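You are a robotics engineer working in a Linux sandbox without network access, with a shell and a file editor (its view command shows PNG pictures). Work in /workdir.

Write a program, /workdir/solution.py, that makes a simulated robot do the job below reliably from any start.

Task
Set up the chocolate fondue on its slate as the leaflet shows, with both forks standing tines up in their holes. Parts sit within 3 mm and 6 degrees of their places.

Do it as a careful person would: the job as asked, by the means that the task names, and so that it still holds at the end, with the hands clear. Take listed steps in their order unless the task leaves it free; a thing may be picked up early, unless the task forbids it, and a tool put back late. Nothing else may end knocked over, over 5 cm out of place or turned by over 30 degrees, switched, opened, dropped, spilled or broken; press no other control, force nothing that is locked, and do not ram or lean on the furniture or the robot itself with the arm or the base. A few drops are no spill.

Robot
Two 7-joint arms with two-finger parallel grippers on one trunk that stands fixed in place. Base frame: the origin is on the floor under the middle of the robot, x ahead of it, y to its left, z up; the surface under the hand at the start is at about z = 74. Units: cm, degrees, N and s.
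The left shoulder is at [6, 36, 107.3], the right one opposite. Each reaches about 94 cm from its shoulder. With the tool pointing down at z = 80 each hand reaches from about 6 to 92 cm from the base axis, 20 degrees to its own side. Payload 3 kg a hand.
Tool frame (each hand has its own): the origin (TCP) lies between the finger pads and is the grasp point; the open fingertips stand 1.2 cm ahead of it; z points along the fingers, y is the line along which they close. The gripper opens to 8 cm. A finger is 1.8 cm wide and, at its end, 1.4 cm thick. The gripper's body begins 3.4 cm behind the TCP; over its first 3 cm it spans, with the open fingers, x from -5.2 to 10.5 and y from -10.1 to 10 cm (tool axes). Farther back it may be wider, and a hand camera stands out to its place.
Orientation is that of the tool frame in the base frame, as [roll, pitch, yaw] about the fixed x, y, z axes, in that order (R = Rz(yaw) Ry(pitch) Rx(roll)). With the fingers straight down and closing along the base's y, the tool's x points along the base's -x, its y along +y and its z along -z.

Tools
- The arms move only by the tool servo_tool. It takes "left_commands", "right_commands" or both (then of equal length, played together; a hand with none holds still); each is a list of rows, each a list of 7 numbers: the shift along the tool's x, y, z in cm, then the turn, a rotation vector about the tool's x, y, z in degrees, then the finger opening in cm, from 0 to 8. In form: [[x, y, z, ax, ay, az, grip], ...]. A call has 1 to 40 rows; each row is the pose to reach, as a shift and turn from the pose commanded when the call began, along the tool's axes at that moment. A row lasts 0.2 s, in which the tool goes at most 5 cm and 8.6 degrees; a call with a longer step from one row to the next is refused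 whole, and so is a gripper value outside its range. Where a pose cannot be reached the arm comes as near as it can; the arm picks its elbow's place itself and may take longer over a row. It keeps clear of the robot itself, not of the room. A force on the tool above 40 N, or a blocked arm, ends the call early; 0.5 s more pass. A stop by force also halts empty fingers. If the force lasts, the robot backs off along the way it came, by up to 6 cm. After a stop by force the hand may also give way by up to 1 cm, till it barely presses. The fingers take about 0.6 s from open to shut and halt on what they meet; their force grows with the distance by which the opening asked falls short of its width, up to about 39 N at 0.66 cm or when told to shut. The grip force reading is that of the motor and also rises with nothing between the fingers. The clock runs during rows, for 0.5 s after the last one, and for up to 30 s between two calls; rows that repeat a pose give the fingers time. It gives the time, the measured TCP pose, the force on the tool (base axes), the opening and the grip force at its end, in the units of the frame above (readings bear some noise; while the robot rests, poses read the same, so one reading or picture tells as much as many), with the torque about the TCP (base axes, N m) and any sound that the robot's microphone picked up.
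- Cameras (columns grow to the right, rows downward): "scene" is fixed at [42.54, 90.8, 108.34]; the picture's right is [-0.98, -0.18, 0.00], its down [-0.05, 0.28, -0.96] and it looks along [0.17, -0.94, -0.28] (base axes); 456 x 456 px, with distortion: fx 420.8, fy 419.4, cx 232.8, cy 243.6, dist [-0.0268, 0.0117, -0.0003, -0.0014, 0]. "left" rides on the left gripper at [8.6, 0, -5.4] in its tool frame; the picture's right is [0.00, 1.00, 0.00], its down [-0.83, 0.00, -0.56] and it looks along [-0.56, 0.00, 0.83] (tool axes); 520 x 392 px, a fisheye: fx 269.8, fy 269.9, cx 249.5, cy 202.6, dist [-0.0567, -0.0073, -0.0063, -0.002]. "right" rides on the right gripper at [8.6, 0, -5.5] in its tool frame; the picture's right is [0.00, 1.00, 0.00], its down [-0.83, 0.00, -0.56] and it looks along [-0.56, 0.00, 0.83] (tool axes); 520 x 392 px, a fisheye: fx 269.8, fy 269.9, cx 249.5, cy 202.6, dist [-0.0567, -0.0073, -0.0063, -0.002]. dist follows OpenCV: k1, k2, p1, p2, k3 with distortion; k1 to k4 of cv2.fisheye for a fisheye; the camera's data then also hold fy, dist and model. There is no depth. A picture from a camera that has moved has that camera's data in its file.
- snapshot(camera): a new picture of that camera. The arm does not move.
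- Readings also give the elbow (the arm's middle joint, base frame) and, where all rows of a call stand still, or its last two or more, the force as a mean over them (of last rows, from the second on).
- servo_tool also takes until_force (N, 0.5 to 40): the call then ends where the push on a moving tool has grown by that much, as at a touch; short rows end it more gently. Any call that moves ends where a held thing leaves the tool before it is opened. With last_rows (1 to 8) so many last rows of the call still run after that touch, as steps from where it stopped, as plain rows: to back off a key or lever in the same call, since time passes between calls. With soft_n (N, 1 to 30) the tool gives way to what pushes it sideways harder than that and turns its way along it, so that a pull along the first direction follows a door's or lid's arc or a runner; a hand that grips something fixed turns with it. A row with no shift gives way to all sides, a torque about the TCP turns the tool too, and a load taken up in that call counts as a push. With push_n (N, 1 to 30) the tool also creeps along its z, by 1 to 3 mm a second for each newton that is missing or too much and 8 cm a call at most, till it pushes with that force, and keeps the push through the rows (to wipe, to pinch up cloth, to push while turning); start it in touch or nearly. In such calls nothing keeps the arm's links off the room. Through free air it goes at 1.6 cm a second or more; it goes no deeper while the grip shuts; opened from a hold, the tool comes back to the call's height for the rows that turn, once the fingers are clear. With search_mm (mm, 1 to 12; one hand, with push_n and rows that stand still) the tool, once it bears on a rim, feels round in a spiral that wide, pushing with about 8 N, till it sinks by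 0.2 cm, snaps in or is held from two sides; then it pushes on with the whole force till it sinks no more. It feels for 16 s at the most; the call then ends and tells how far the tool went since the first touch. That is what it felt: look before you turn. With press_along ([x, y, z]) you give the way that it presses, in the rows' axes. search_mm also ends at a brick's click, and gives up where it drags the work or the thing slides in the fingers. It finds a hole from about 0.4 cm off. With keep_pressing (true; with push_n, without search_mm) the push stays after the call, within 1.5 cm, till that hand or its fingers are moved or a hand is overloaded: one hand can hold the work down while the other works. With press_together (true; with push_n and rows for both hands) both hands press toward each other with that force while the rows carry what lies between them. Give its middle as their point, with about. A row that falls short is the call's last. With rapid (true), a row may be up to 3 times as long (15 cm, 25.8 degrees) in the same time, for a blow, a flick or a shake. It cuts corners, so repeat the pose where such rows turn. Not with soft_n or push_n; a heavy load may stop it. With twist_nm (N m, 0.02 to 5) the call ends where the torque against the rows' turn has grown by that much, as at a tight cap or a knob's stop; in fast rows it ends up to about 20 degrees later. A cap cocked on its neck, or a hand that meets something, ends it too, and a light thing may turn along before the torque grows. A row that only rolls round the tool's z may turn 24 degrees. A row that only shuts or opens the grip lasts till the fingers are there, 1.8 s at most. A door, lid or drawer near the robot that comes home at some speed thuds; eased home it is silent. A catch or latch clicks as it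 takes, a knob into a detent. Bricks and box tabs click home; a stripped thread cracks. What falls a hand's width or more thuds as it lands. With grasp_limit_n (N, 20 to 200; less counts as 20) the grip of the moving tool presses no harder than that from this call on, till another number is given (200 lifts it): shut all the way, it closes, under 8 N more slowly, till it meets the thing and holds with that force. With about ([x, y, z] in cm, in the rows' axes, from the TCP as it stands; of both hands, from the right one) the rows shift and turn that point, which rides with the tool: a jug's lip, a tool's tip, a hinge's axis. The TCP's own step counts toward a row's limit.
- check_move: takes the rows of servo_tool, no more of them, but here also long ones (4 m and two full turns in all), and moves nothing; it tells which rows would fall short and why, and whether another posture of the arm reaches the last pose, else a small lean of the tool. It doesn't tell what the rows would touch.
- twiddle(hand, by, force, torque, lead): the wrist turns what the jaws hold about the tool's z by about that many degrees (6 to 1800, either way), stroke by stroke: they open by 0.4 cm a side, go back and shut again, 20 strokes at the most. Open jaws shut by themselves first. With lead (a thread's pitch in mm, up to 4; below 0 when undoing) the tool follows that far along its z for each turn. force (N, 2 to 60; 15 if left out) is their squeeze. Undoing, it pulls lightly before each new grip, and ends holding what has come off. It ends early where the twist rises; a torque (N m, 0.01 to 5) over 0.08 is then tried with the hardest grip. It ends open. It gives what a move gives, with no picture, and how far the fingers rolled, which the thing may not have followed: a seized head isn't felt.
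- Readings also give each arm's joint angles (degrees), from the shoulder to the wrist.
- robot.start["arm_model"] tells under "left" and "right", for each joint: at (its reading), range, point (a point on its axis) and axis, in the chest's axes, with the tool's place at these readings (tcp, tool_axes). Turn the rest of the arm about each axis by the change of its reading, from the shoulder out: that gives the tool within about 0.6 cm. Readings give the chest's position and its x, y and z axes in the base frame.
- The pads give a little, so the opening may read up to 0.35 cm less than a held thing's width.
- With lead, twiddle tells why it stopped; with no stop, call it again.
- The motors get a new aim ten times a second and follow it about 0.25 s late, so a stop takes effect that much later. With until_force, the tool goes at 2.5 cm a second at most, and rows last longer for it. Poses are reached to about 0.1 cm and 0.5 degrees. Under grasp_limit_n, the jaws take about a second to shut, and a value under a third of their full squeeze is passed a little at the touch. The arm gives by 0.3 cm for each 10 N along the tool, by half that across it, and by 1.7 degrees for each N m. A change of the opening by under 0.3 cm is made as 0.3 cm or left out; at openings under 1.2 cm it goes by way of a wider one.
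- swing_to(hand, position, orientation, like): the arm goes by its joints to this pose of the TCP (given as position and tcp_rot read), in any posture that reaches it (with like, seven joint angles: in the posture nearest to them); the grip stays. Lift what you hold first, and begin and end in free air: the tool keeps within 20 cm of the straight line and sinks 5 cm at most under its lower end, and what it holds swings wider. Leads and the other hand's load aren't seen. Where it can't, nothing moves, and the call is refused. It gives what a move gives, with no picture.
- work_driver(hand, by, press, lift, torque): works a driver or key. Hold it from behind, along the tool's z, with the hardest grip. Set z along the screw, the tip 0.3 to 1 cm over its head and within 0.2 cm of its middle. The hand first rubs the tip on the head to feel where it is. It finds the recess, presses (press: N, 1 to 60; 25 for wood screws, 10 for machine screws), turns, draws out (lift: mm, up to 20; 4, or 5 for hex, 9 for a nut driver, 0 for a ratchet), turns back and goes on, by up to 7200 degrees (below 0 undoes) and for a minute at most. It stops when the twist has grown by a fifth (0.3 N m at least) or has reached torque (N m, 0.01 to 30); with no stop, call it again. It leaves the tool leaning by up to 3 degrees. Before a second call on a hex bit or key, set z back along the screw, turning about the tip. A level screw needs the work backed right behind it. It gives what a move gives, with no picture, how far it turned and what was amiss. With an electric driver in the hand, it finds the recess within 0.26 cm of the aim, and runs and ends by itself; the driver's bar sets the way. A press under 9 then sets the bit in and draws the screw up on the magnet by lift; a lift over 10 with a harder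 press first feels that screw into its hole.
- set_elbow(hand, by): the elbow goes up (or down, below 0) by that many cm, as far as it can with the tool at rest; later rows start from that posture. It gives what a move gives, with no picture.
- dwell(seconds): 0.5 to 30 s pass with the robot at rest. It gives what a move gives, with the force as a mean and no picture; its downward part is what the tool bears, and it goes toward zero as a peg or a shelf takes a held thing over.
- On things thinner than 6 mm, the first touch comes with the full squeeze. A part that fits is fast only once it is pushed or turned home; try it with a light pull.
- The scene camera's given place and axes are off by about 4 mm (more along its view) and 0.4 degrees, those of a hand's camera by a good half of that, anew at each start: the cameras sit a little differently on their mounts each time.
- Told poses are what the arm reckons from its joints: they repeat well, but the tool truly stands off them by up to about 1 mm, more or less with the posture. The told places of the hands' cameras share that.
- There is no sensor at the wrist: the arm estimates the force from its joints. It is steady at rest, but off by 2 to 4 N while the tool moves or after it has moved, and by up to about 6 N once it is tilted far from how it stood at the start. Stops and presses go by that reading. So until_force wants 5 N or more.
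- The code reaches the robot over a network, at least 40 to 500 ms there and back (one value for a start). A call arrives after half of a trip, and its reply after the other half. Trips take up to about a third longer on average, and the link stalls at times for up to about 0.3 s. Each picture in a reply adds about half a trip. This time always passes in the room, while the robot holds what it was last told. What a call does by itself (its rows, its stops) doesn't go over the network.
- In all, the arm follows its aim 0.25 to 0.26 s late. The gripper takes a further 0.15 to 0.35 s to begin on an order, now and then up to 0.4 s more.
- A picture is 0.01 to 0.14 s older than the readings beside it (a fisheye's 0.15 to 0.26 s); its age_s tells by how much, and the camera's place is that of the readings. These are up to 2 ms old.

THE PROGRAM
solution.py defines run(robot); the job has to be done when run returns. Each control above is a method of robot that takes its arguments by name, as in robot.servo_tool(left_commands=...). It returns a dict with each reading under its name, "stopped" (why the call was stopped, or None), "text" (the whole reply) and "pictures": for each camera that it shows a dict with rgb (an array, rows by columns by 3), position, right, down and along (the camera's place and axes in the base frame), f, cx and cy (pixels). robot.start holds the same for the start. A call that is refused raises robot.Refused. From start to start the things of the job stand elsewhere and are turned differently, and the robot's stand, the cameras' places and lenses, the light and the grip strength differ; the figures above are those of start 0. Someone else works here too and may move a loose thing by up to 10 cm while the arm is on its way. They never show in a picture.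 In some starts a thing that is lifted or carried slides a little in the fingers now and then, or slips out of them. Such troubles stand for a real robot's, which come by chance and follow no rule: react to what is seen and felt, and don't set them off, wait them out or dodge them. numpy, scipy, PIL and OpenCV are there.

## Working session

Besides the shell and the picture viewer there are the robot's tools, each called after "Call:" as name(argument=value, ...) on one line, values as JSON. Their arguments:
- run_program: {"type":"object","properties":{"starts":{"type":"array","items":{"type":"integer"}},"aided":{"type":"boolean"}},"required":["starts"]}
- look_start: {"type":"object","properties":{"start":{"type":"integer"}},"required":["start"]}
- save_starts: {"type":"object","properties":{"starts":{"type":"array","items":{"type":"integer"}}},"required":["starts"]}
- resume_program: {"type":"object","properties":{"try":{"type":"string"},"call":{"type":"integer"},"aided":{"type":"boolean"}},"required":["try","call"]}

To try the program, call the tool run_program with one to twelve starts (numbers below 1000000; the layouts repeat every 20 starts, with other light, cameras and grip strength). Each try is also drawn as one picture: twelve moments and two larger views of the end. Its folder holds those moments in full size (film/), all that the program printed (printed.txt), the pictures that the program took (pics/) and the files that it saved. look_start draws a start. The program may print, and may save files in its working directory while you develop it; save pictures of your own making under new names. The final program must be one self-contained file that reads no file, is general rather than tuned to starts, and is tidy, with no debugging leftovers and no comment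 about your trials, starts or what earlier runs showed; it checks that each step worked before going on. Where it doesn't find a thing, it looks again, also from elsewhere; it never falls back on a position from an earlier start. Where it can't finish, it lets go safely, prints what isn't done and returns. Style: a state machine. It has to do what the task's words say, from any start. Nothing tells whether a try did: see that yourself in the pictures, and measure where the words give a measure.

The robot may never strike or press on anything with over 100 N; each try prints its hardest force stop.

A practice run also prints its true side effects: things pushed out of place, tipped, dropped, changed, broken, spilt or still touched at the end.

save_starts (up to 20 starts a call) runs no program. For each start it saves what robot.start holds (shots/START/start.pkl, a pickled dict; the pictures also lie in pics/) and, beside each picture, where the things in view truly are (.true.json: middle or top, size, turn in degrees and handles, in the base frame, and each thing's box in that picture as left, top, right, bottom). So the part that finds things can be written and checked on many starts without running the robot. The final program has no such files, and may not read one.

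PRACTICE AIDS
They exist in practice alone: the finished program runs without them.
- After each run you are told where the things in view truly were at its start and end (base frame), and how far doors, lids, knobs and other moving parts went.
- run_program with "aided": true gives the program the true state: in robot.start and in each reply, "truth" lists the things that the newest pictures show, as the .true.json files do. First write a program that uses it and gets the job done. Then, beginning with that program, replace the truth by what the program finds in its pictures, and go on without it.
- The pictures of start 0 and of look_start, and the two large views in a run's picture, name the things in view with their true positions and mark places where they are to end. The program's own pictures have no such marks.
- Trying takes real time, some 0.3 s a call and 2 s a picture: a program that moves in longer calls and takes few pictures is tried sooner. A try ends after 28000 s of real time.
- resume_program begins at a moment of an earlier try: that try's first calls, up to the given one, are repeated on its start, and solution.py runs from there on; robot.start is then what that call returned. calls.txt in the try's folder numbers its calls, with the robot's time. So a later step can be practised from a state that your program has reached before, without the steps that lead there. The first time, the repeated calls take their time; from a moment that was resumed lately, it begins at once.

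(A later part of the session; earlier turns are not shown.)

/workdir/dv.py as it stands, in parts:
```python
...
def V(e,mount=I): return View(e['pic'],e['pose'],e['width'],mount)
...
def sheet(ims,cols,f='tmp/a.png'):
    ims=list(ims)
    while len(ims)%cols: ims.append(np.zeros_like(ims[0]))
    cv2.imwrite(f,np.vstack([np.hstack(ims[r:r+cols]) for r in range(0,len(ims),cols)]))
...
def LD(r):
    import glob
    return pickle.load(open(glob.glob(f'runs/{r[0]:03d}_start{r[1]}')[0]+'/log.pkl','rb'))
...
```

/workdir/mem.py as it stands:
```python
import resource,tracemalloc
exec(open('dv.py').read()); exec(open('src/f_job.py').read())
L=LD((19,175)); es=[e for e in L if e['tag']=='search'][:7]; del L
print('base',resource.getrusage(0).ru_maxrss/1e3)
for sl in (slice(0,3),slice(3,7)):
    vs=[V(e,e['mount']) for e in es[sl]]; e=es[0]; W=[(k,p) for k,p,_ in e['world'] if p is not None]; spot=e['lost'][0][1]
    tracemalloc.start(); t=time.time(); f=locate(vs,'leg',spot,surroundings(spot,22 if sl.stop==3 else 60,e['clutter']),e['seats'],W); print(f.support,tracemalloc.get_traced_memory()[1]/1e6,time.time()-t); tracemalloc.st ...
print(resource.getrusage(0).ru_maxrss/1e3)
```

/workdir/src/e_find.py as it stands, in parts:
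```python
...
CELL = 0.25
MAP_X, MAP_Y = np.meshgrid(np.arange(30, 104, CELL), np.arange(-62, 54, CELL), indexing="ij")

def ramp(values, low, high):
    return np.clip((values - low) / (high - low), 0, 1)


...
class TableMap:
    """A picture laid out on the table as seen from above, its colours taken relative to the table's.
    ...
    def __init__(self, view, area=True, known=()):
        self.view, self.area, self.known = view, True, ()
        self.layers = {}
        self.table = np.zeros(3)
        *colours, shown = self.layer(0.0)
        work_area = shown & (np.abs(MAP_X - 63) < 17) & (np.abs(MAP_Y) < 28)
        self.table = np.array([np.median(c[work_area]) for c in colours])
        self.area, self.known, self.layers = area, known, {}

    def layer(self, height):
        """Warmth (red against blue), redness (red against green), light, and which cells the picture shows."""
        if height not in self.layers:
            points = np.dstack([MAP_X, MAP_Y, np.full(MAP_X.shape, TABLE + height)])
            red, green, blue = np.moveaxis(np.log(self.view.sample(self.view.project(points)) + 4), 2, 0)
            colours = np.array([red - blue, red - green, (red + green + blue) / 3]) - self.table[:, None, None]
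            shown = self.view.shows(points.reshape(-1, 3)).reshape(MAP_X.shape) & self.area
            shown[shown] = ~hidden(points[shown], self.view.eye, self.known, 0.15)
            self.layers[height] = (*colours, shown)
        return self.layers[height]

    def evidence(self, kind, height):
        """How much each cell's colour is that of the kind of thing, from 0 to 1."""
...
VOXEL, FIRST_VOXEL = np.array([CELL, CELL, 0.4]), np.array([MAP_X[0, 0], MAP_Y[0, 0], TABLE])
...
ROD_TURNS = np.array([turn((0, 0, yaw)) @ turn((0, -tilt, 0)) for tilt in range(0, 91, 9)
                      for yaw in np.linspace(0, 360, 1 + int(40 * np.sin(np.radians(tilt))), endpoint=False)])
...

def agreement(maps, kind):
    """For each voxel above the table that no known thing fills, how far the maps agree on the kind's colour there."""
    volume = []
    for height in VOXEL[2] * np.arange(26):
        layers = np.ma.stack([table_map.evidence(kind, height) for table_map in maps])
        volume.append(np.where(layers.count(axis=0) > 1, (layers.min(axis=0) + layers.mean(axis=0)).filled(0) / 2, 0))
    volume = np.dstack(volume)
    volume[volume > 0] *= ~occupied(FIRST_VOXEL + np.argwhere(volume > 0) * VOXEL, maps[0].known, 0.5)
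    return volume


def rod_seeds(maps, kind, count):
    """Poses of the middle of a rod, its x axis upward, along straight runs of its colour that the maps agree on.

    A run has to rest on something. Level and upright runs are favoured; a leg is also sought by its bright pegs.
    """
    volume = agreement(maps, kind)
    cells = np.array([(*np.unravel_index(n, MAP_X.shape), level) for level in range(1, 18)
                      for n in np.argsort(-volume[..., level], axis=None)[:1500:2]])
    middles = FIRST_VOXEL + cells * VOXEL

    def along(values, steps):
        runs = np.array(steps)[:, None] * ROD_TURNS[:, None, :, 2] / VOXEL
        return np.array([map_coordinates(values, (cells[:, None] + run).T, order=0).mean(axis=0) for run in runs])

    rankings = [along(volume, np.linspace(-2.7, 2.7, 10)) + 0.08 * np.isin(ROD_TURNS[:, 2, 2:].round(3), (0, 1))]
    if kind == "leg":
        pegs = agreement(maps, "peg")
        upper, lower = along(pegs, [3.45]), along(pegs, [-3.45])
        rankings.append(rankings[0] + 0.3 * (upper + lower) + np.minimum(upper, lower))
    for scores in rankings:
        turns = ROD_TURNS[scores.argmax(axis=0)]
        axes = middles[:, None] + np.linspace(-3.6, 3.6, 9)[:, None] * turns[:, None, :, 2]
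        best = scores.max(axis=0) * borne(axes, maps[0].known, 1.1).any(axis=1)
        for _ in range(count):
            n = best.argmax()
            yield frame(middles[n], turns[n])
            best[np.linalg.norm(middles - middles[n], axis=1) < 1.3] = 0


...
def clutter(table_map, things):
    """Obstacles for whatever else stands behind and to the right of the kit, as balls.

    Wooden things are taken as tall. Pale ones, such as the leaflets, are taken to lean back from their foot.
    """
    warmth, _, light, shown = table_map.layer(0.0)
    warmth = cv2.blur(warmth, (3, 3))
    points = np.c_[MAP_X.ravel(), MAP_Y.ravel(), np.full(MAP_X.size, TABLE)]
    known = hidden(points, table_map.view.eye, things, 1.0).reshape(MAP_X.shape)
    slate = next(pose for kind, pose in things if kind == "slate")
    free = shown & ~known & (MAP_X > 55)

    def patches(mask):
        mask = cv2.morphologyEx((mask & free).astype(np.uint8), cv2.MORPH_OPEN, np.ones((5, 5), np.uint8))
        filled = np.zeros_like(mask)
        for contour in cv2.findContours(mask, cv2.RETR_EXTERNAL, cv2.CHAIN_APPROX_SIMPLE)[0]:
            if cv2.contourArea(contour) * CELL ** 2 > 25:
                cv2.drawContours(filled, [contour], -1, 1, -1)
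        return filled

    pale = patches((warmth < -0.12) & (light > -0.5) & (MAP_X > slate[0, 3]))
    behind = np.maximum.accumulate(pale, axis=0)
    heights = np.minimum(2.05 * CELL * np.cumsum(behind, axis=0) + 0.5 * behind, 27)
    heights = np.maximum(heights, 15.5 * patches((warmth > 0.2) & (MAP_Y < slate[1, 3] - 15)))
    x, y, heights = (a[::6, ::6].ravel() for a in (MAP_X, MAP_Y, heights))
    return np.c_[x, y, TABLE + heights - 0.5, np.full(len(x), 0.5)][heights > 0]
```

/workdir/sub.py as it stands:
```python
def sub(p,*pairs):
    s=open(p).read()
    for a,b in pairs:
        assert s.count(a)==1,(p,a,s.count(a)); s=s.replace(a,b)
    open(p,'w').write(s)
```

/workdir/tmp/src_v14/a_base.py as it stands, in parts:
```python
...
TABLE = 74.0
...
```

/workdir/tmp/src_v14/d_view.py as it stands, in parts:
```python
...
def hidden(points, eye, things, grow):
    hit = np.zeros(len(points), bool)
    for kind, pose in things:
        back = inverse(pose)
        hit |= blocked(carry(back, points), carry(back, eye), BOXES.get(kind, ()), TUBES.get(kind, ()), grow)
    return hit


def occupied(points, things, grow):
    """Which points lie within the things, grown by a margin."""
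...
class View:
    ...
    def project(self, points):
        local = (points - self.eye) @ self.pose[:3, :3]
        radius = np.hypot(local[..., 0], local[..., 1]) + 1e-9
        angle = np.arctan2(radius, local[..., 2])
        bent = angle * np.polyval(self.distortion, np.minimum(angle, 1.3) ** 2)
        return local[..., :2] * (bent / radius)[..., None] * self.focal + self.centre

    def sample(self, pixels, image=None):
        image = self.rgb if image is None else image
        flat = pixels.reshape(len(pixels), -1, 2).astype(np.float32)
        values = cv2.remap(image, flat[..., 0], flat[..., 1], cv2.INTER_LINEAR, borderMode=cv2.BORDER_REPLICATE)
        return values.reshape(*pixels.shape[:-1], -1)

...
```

View /workdir/tmp/a.png

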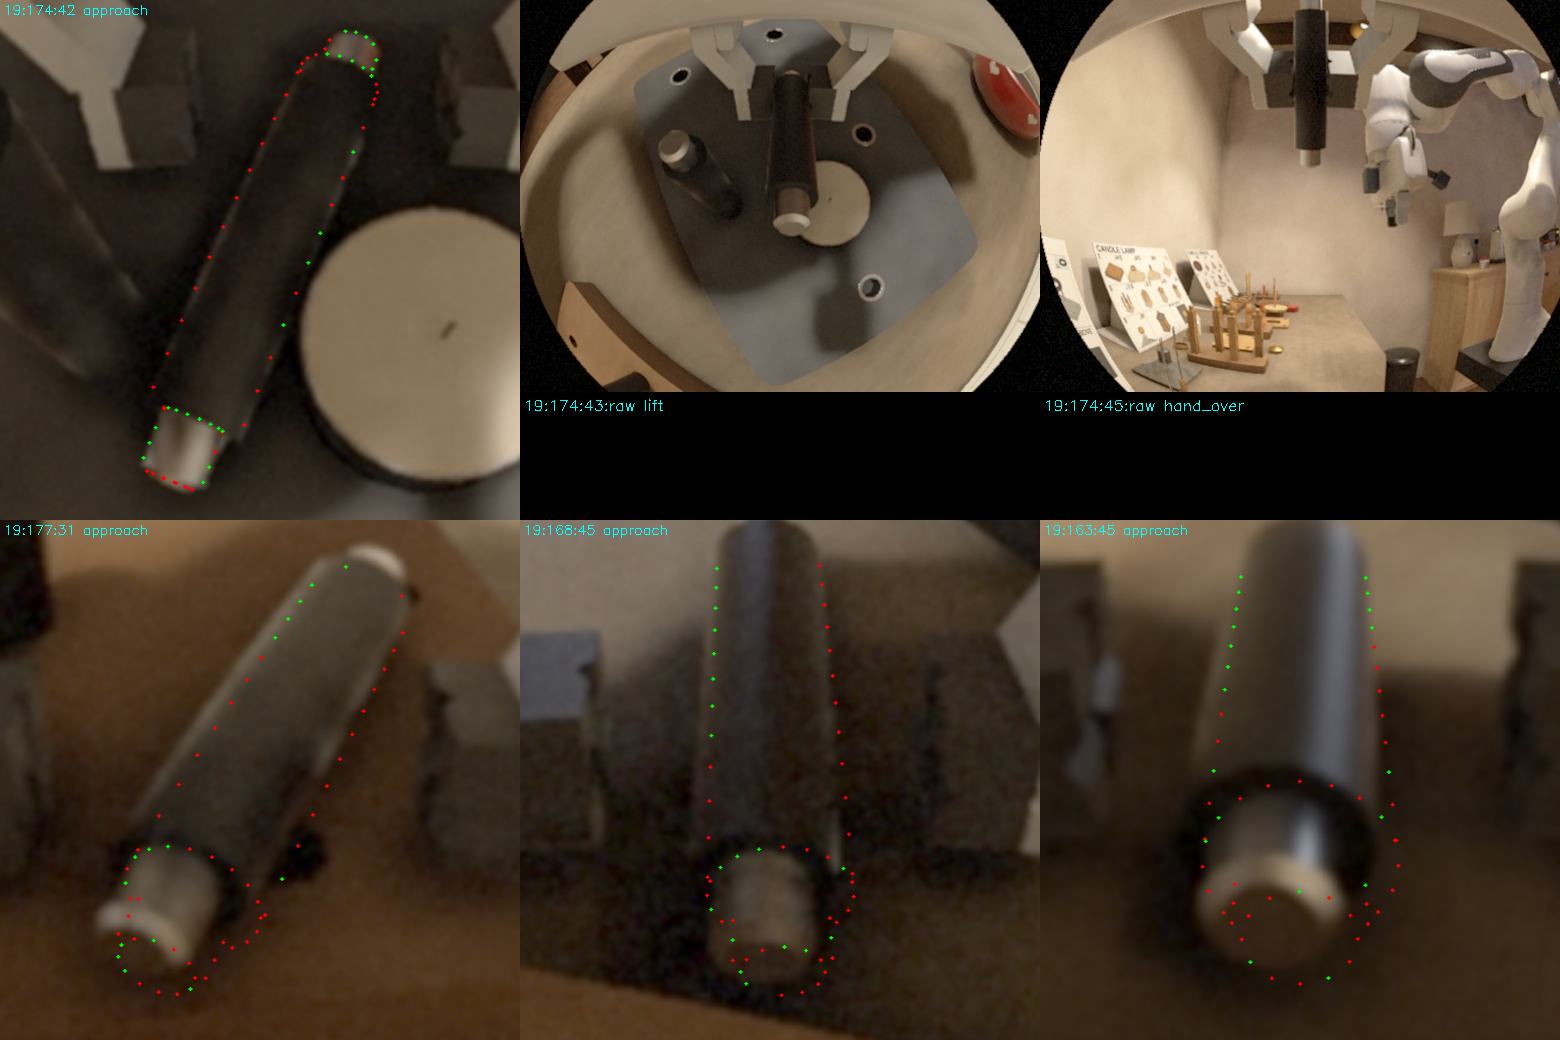

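View /workdir/runs/019_start174/film.png

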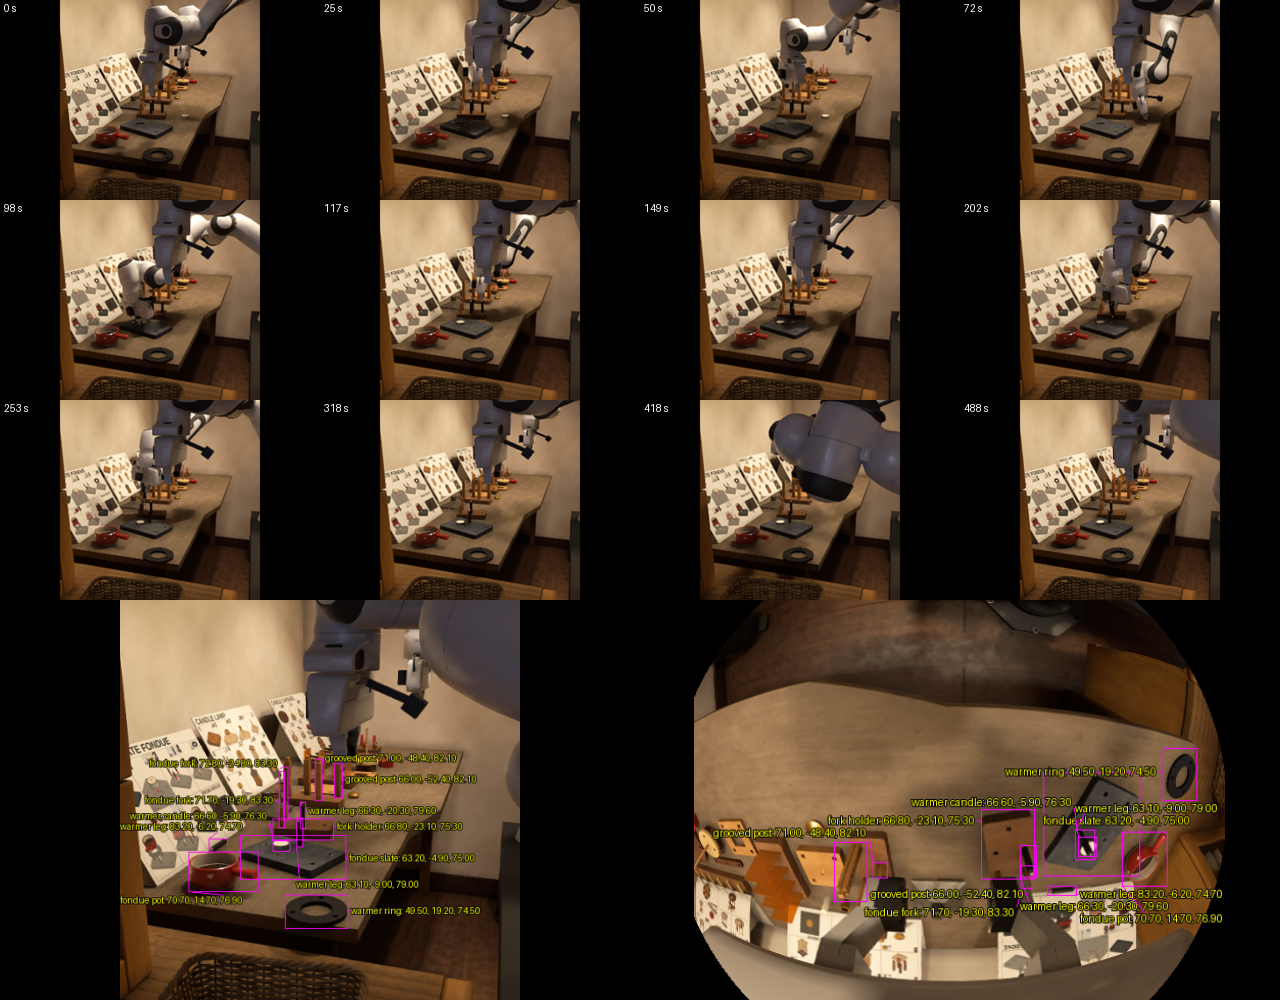

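```bash
cd /workdir && python - <<'P'
from sub import sub
sub('src/e_find.py',
('''        self.view, self.area, self.known = view, True, ()
        self.layers = {}
        self.table = np.zeros(3)
''','''        self.view, self.area, self.known = view, True, ()
        self.table, self.last_layer = np.zeros(3), {}
'''),
("        self.area, self.known, self.layers = area, known, {}\n","        self.area, self.known, self.last_layer = area, known, {}\n"),
("        if height not in self.layers:\n","        if height not in self.last_layer:\n"),
('''            self.layers[height] = (*colours, shown)
        return self.layers[height]
''','''            self.last_layer = {height: (*colours.astype(np.float32), shown)}
        return self.last_layer[height]
'''),
('''def agreement(maps, kind):
    """For each voxel above the table that no known thing fills, how far the maps agree on the kind's colour there."""
    volume = []
    for height in VOXEL[2] * np.arange(26):
        layers = np.ma.stack([table_map.evidence(kind, height) for table_map in maps])
        volume.append(np.where(layers.count(axis=0) > 1, (layers.min(axis=0) + layers.mean(axis=0)).filled(0) / 2, 0))
    volume = np.dstack(volume)
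    volume[volume > 0] *= ~occupied(FIRST_VOXEL + np.argwhere(volume > 0) * VOXEL, maps[0].known, 0.5)
    return volume
''','''def agreement(maps, kinds):
    """For each kind and each voxel above the table that no known thing fills, how far the maps agree on its colour."""
    volumes = np.zeros((len(kinds), *MAP_X.shape, 26), np.float32)
    for level in range(volumes.shape[-1]):
        height = VOXEL[2] * level
        free = ~occupied(map_points(height).reshape(-1, 3), maps[0].known, 0.5).reshape(MAP_X.shape)
        for volume, kind in zip(volumes, kinds):
            layers = np.ma.stack([table_map.evidence(kind, height) for table_map in maps])
            volume[..., level] = (layers.min(axis=0) + layers.mean(axis=0)).filled(0) / 2 * (layers.count(axis=0) > 1) * free
    return volumes
'''),
("    volume = agreement(maps, kind)\n","    volume, *pegs = agreement(maps, (kind, \"peg\") if kind == \"leg\" else (kind,))\n"),
('''    rankings = [along(volume, np.linspace(-2.7, 2.7, 10)) + 0.08 * np.isin(ROD_TURNS[:, 2, 2:].round(3), (0, 1))]
    if kind == "leg":
        pegs = agreement(maps, "peg")
        upper, lower = along(pegs, [3.45]), along(pegs, [-3.45])
''','''    rankings = [along(volume, np.linspace(-2.7, 2.7, 10))]
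    rankings[0][np.isin(ROD_TURNS[:, 2, 2].round(3), (0, 1))] += 0.08
    if pegs:
        upper, lower = along(pegs[0], [3.45]), along(pegs[0], [-3.45])
'''),
('''def ramp(values, low, high):''','''def map_points(height):
    return np.dstack([MAP_X, MAP_Y, np.full(MAP_X.shape, TABLE + height)])


def ramp(values, low, high):'''),
("            points = np.dstack([MAP_X, MAP_Y, np.full(MAP_X.shape, TABLE + height)])\n","            points = map_points(height)\n"),
('''    points = np.c_[MAP_X.ravel(), MAP_Y.ravel(), np.full(MAP_X.size, TABLE)]
    known = hidden(points, table_map''','''    known = hidden(map_points(0.0).reshape(-1, 3), table_map'''))
P
python mem.py
cat > tb.py <<'P'
exec(open('dv.py').read()); import sys
ims=[]
for r in [(19,163),(19,175),(19,168),(19,165),(19,177),(19,167),(19,174),(17,172)]:
    L=LD(r); e=L[0]; m=TableMap(V(e)); w,rd,l,sh=m.layer(0.)
    im=(255*(m.view.sample(m.view.project(map_points(0.)))/255)**.6).astype(np.uint8)[...,::-1].copy()
    for q in L[-1]['clutter']: im[int((q[0]-30)/CELL)%296,min(int((q[1]+62)/CELL),463)]=(0,0,255)
    im=im[::-1,::-1].copy(); cv2.putText(im,str(r),(3,14),0,.5,(255,255,0),1); ims.append(im)
sheet(ims,3)
P
python tb.py
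```

```text
base 139.136
0.5832870379797575 137.952688 26.184818506240845
0.7588917050050461 144.918761 34.94692778587341
285.212
```

View /workdir/tmp/a.png

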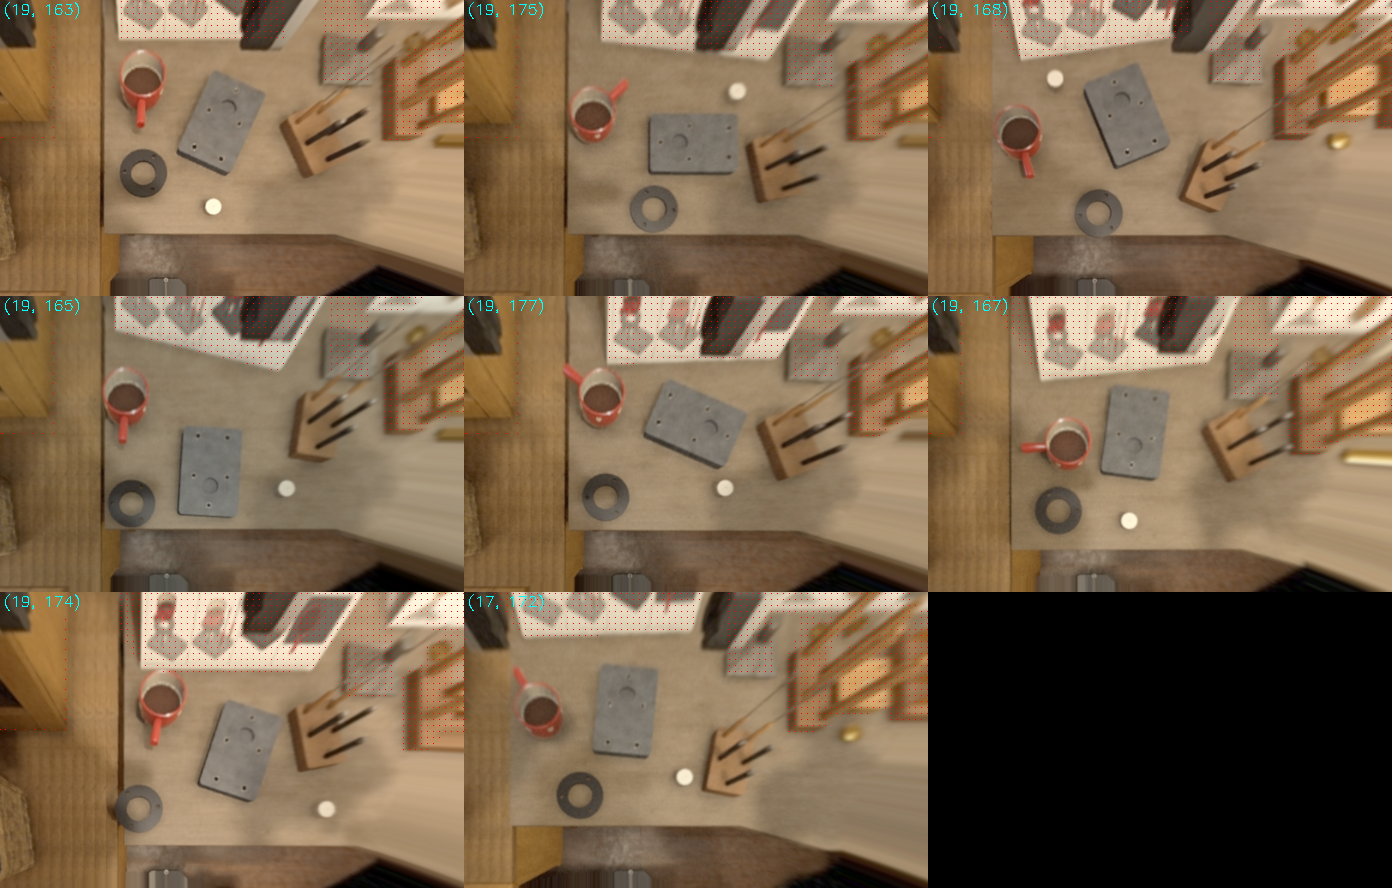

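```bash
cd /workdir && wc -l src/*.py && cat build.sh && cat src/a_base.py src/b_arm.py
```

```text
  125 src/a_base.py
  179 src/b_arm.py
  281 src/c_plan.py
  359 src/d_view.py
   62 src/dev_mech.py
   10 src/dev_truth.py
   91 src/dev_wrap.py
  306 src/e_find.py
  638 src/f_job.py
 2051 total
#!/bin/bash
cd /workdir; python - "$@" <<'P'
import sys
parts=[open(f'src/{f}.py').read().strip('\n') for f in ['a_base','b_arm','c_plan','d_view','e_find','f_job']+(['dev_wrap'] if 'dev' in sys.argv else [])]
open('solution.py','w').write('\n\n\n'.join(parts)+'\n')
P
python -c "import solution" && python -m pyflakes solution.py 2>/dev/null | head
"""Sets up the chocolate fondue on its slate, in the order of the leaflet.

Steps: candle into the recess, three legs into their bushes, ring onto the legs, pot onto the ring (handle
square to the slate, as in the leaflet's view from above), two forks tines up into their holes.
Every part is found with the hand cameras by fitting its outline, and is measured again in the fingers
before it is put down. Units: cm, degrees, N.
"""
from collections import Counter
from dataclasses import dataclass, replace
from enum import Enum, auto
from functools import cached_property
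from itertools import product

import cv2
import numpy as np
from scipy.ndimage import map_coordinates
from scipy.optimize import least_squares
from scipy.spatial import KDTree
from scipy.spatial.transform import Rotation

# ---------------------------------------------------------------------------------------------- the kit

TABLE = 74.0

SLATE_HALF, SLATE_HEIGHT = (10.5, 7.0), 2.0
WARMER = np.array([-3.5, 0.0])
RECESS_RADIUS, RECESS_DEPTH = 2.0, 0.6
PEG_CIRCLE = [4.6 * np.array([np.cos(a), np.sin(a)]) for a in np.radians([60, 180, 300])]
LEG_HOLES = [WARMER + offset for offset in PEG_CIRCLE]
FORK_HOLES = [np.array([8.3, 3.5]), np.array([8.3, -3.5])]
LEG_BUSH, FORK_BUSH = (0.46, 0.68), (0.59, 0.80)

HOLDER_HALF, HOLDER_HEIGHT = (4.5, 7.5), 2.6
LEG_SLOTS = [np.array([0.0, -5.5]), np.array([-2.8, 0.0]), np.array([2.8, 0.0])]
FORK_SLOTS = [np.array([-2.8, 5.5]), np.array([2.8, 5.5])]

CANDLE_RADIUS, CANDLE_HEIGHT = 1.9, 1.85
LEG_RADIUS, LEG_LENGTH, PEG_RADIUS, PEG_LENGTH = 0.7, 7.8, 0.44, 0.9
RING_OUTER, RING_INNER, RING_HOLE, RING_HEIGHT = 5.8, 3.0, 0.5, 1.0
POT_RADIUS, POT_WALL, POT_HEIGHT, POT_FOOT = 5.0, 0.4, 5.7, 0.7
POT_HANDLE_END, POT_HANDLE_HEIGHT = 10.2, 4.45
FORK_LENGTH, FORK_HANDLE, FORK_RADIUS, FORK_SINK = 16.2, 6.7, 0.53, 1.4

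# ---------------------------------------------------------------------------------------------- frames

UP = np.array([0.0, 0.0, 1.0])
FINGERS_DOWN = np.diag([-1.0, 1.0, -1.0])


def unit(v):
    return v / (np.linalg.norm(v, axis=-1, keepdims=True) + 1e-12)


def wrap(angle, period=360.0):
    return (angle + period / 2) % period - period / 2


def turn(vector):
    """Rotation matrix of a rotation vector in degrees."""
    return cv2.Rodrigues(np.radians(np.asarray(vector, float)))[0]


def frame(position=(0, 0, 0), rotation=None):
    pose = np.eye(4)
    pose[:3, 3] = position
    if rotation is not None:
        pose[:3, :3] = rotation
    return pose


def upright(xy, z=0.0, yaw=0.0):
    return frame((xy[0], xy[1], z), turn((0, 0, yaw)))


def inverse(pose):
    return frame(-pose[:3, :3].T @ pose[:3, 3], pose[:3, :3].T)


def carry(pose, points):
    return np.asarray(points, float) @ pose[:3, :3].T + pose[:3, 3]


def shifted(pose, shift):
    return frame(pose[:3, 3] + shift, pose[:3, :3])


def at_height(pose, z):
    return shifted(pose, UP * (z - pose[2, 3]))


def yaw_of(pose):
    return np.degrees(np.arctan2(pose[1, 0], pose[0, 0]))


def tilt_of(pose):
    return np.degrees(np.arccos(np.clip(pose[2, 2], -1, 1)))


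def apart(a, b):
    """Level distance between the origins of two poses."""
    return np.linalg.norm(a[:2, 3] - b[:2, 3])


def gap_between(a, b):
    """Distance and angle between two poses."""
    step = inverse(a) @ b
    return np.linalg.norm(step[:3, 3]), np.degrees(Rotation.from_matrix(step[:3, :3]).magnitude())


def tool_pose(position, yaw=0.0, lean=0.0, roll=0.0):
    """Fingers down, the camera looking toward yaw; a positive lean points the fingers that way too."""
    return frame(position, turn((0, 0, yaw)) @ turn((0, -lean, 0)) @ turn((roll, 0, 0)) @ FINGERS_DOWN)


def tool_angles(pose):
    m = pose[:3, :3] @ FINGERS_DOWN
    return np.degrees([np.arctan2(m[1, 0], m[0, 0]), np.arcsin(np.clip(m[2, 0], -1, 1)),
                       np.arctan2(m[2, 1], m[2, 2])])


def circle(radius, z, count, centre=(0, 0)):
    a = np.linspace(0, 2 * np.pi, count, endpoint=False)
    return np.c_[centre[0] + radius * np.cos(a), centre[1] + radius * np.sin(a), np.full(count, float(z))]


# ---------------------------------------------------------------------------------------------- the arms

SIDE = {"left": 1.0, "right": -1.0}
UPPER_ARM, FOREARM, WRIST_TO_TCP, WRIST_OFFSET = 32.66, 39.28, 20.7, 8.8
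FULL_REACH = UPPER_ARM + FOREARM
ROLL_RANGE = (-209.0, 119.0)


def shoulder(hand):
    return np.array([6.0, 36.0 * SIDE[hand], 107.3])


def rest(hand):
    return tool_pose((40, 35 * SIDE[hand], 108))


def other(hand):
    return "left" if hand == "right" else "right"


@dataclass
class Posture:
    """How an arm stands, elbow up, for a tool pose, and how far it keeps from the other hand at its rest."""
    spare_reach: float
    room: float
    bend: float
    roll: float
    wrist: np.ndarray
    elbow: np.ndarray

    @classmethod
    def of(cls, hand, pose):
        base, z = shoulder(hand), pose[:3, 2]
        hub = pose[:3, 3] - WRIST_TO_TCP * z
        forearm = unit(hub - base)
        for _ in range(4):
            out = unit(forearm - (forearm @ z) * z)
            wrist = hub - WRIST_OFFSET * out
            span = np.linalg.norm(wrist - base)
            line = (wrist - base) / span
            above = unit(UP - line[2] * line)
            span_cut = min(span, FULL_REACH - 1e-3)
            sag = np.arccos((FOREARM ** 2 + span_cut ** 2 - UPPER_ARM ** 2) / (2 * FOREARM * span_cut))
            elbow = wrist - FOREARM * (np.cos(sag) * line - np.sin(sag) * above)
            sag += np.radians(12.1)
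            forearm = np.cos(sag) * line - np.sin(sag) * above
        roll = SIDE[hand] * np.degrees(np.arctan2(-out @ pose[:3, 1], -out @ pose[:3, 0]))
        bend = np.degrees(np.arccos(np.clip(forearm @ z, -1, 1)))
        room = np.linalg.norm(np.array([pose[:3, 3], hub, wrist])[:, :2] - rest(other(hand))[:2, 3], axis=1).min()
        return cls(FULL_REACH - span, room, bend, wrap(roll + 45) - 45, wrist, elbow)

    def strain(self):
        """0 for an easy posture, above 1 for one that the arm can't be trusted to take."""
        spare_roll = min(self.roll - ROLL_RANGE[0], ROLL_RANGE[1] - self.roll)
        return max(0.0, (3.5 - self.spare_reach) / 2.7, (28 - self.room) / 5, (35 - self.bend) / 20, (25 - spare_roll) / 20)


def between(hand, start, end, share):
    """Poses on the straight way from start to end, turning the way that keeps the wrist off its stop."""
    first, last = tool_angles(start), tool_angles(end)
    turned = SIDE[hand] * (Posture.of(hand, end).roll - Posture.of(hand, start).roll)
    for pose, sign in ((end, 1), (start, -1)):
        dx, dy = pose[:2, 3] - shoulder(hand)[:2]
        turned += sign * np.degrees(np.arctan2(dy, dx))
    last[0] = first[0] + turned + wrap(last[0] - first[0] - turned)
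    shift = end[:3, 3] - start[:3, 3]
    shares = share(np.linalg.norm(shift), np.linalg.norm(last - first))
    return [tool_pose(start[:3, 3] + s * shift, *(first + s * (last - first))) for s in shares]


def eased(step, angle_step):
    """Shares of a move that starts and ends gently and keeps within the given steps per row."""
    def share(distance, angle):
        count = int(np.ceil(max(distance / step, angle / angle_step))) + 2
        speed = np.ones(count)
        if count > 3:
            speed[[0, -1]] = 0.5
        return np.cumsum(speed) / speed.sum()
    return share


class Setback(Exception):
    """A move that couldn't be made or was cut short."""


class Arm:
    """One arm: keeps the commanded pose, which the rows of servo_tool refer to, and the last readings."""

    def __init__(self, robot, hand):
        self.robot, self.hand = robot, hand
        self.reply = robot.start
        self.aim = self.pose
        self.opening = 8.0
        self.mount = None

    @property
    def pose(self):
        angles = Rotation.from_euler("xyz", self.reply[self.hand + "_tcp_rot"], degrees=True)
        return frame(self.reply[self.hand + "_position"], angles.as_matrix())

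    @property
    def width(self):
        return self.reply[self.hand + "_gripper_width"]

    def look(self):
        picture = self.robot.snapshot(camera=self.hand)["pictures"][self.hand]
        return View(picture, self.pose, self.width, np.eye(4) if self.mount is None else self.mount)

    def play(self, poses, **options):
        """Plays one pose per row. Returns why the arm stopped early, or None."""
        while poses:
            rows = []
            for pose in poses[:40]:
                step = inverse(self.aim) @ pose
                vector = Rotation.from_matrix(step[:3, :3]).as_rotvec(degrees=True)
                if np.linalg.norm(vector) > 170:
                    break
                rows.append([float(v) for v in (*step[:3, 3], *vector, self.opening)])
            try:
                self.reply = self.robot.servo_tool(**{self.hand + "_commands": rows}, **options)
            except self.robot.Refused as refusal:
                raise Setback(str(refusal))
            self.aim, poses = poses[len(rows) - 1], poses[len(rows):]
            stopped = self.reply["stopped"]
            if stopped:
                self.aim = self.pose
                return stopped
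        return None

    def move(self, *targets, step=4.0, angle_step=8.0, **options):
        """Goes straight through the targets. Raises Setback if the last isn't reached."""
        for _ in range(3):
            poses, start = [], self.aim
            for target in targets:
                poses += between(self.hand, start, target, eased(step, angle_step))
                start = target
            stopped = self.play(poses + [start], **options)
            if stopped:
                raise Setback(stopped)
            distance, angle = gap_between(self.pose, start)
            if distance < 0.25 and angle < 0.7:
                return
            self.aim, targets = self.pose, targets[-1:]
        if distance > 0.6 or angle > 2:
            raise Setback("the arm falls short of its aim")

    def descend(self, target):
        """Comes straight down to the target, and stops at a touch on the way."""
        try:
            self.move(at_height(target, self.aim[2, 3] - 0.5), target, step=0.8, until_force=7)
        except Setback:
            if gap_between(self.pose, target)[0] > 0.3:
                raise

    def settle(self, target, tip=np.eye(4)):
        """Nudges the aim, against the joints' friction, till the tool and its load's tip are where the target puts them."""
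        for _ in range(4):
            distance, angle = gap_between(self.pose, target)
            if apart(self.pose @ tip, target @ tip) < 0.04 and distance < 0.12 and angle < 0.4:
                return
            stopped = self.play([target @ inverse(self.pose) @ self.aim] * 3)
            if stopped:
                raise Setback(stopped)

    def lower(self, depth, force=6):
        """Sinks slowly till the tool bears on something, and tells whether it did."""
        start = self.aim
        poses = [shifted(start, -UP * d) for d in np.arange(0.2, depth + 0.2, 0.2)]
        sag = start[2, 3] - self.pose[2, 3]
        if not self.play(poses + poses[-1:], until_force=force):
            return False
        self.aim = at_height(start, self.pose[2, 3] + sag)
        return True

    def grip(self, opening, **options):
        self.opening = opening
        self.play([self.aim] * 3, **options)
```

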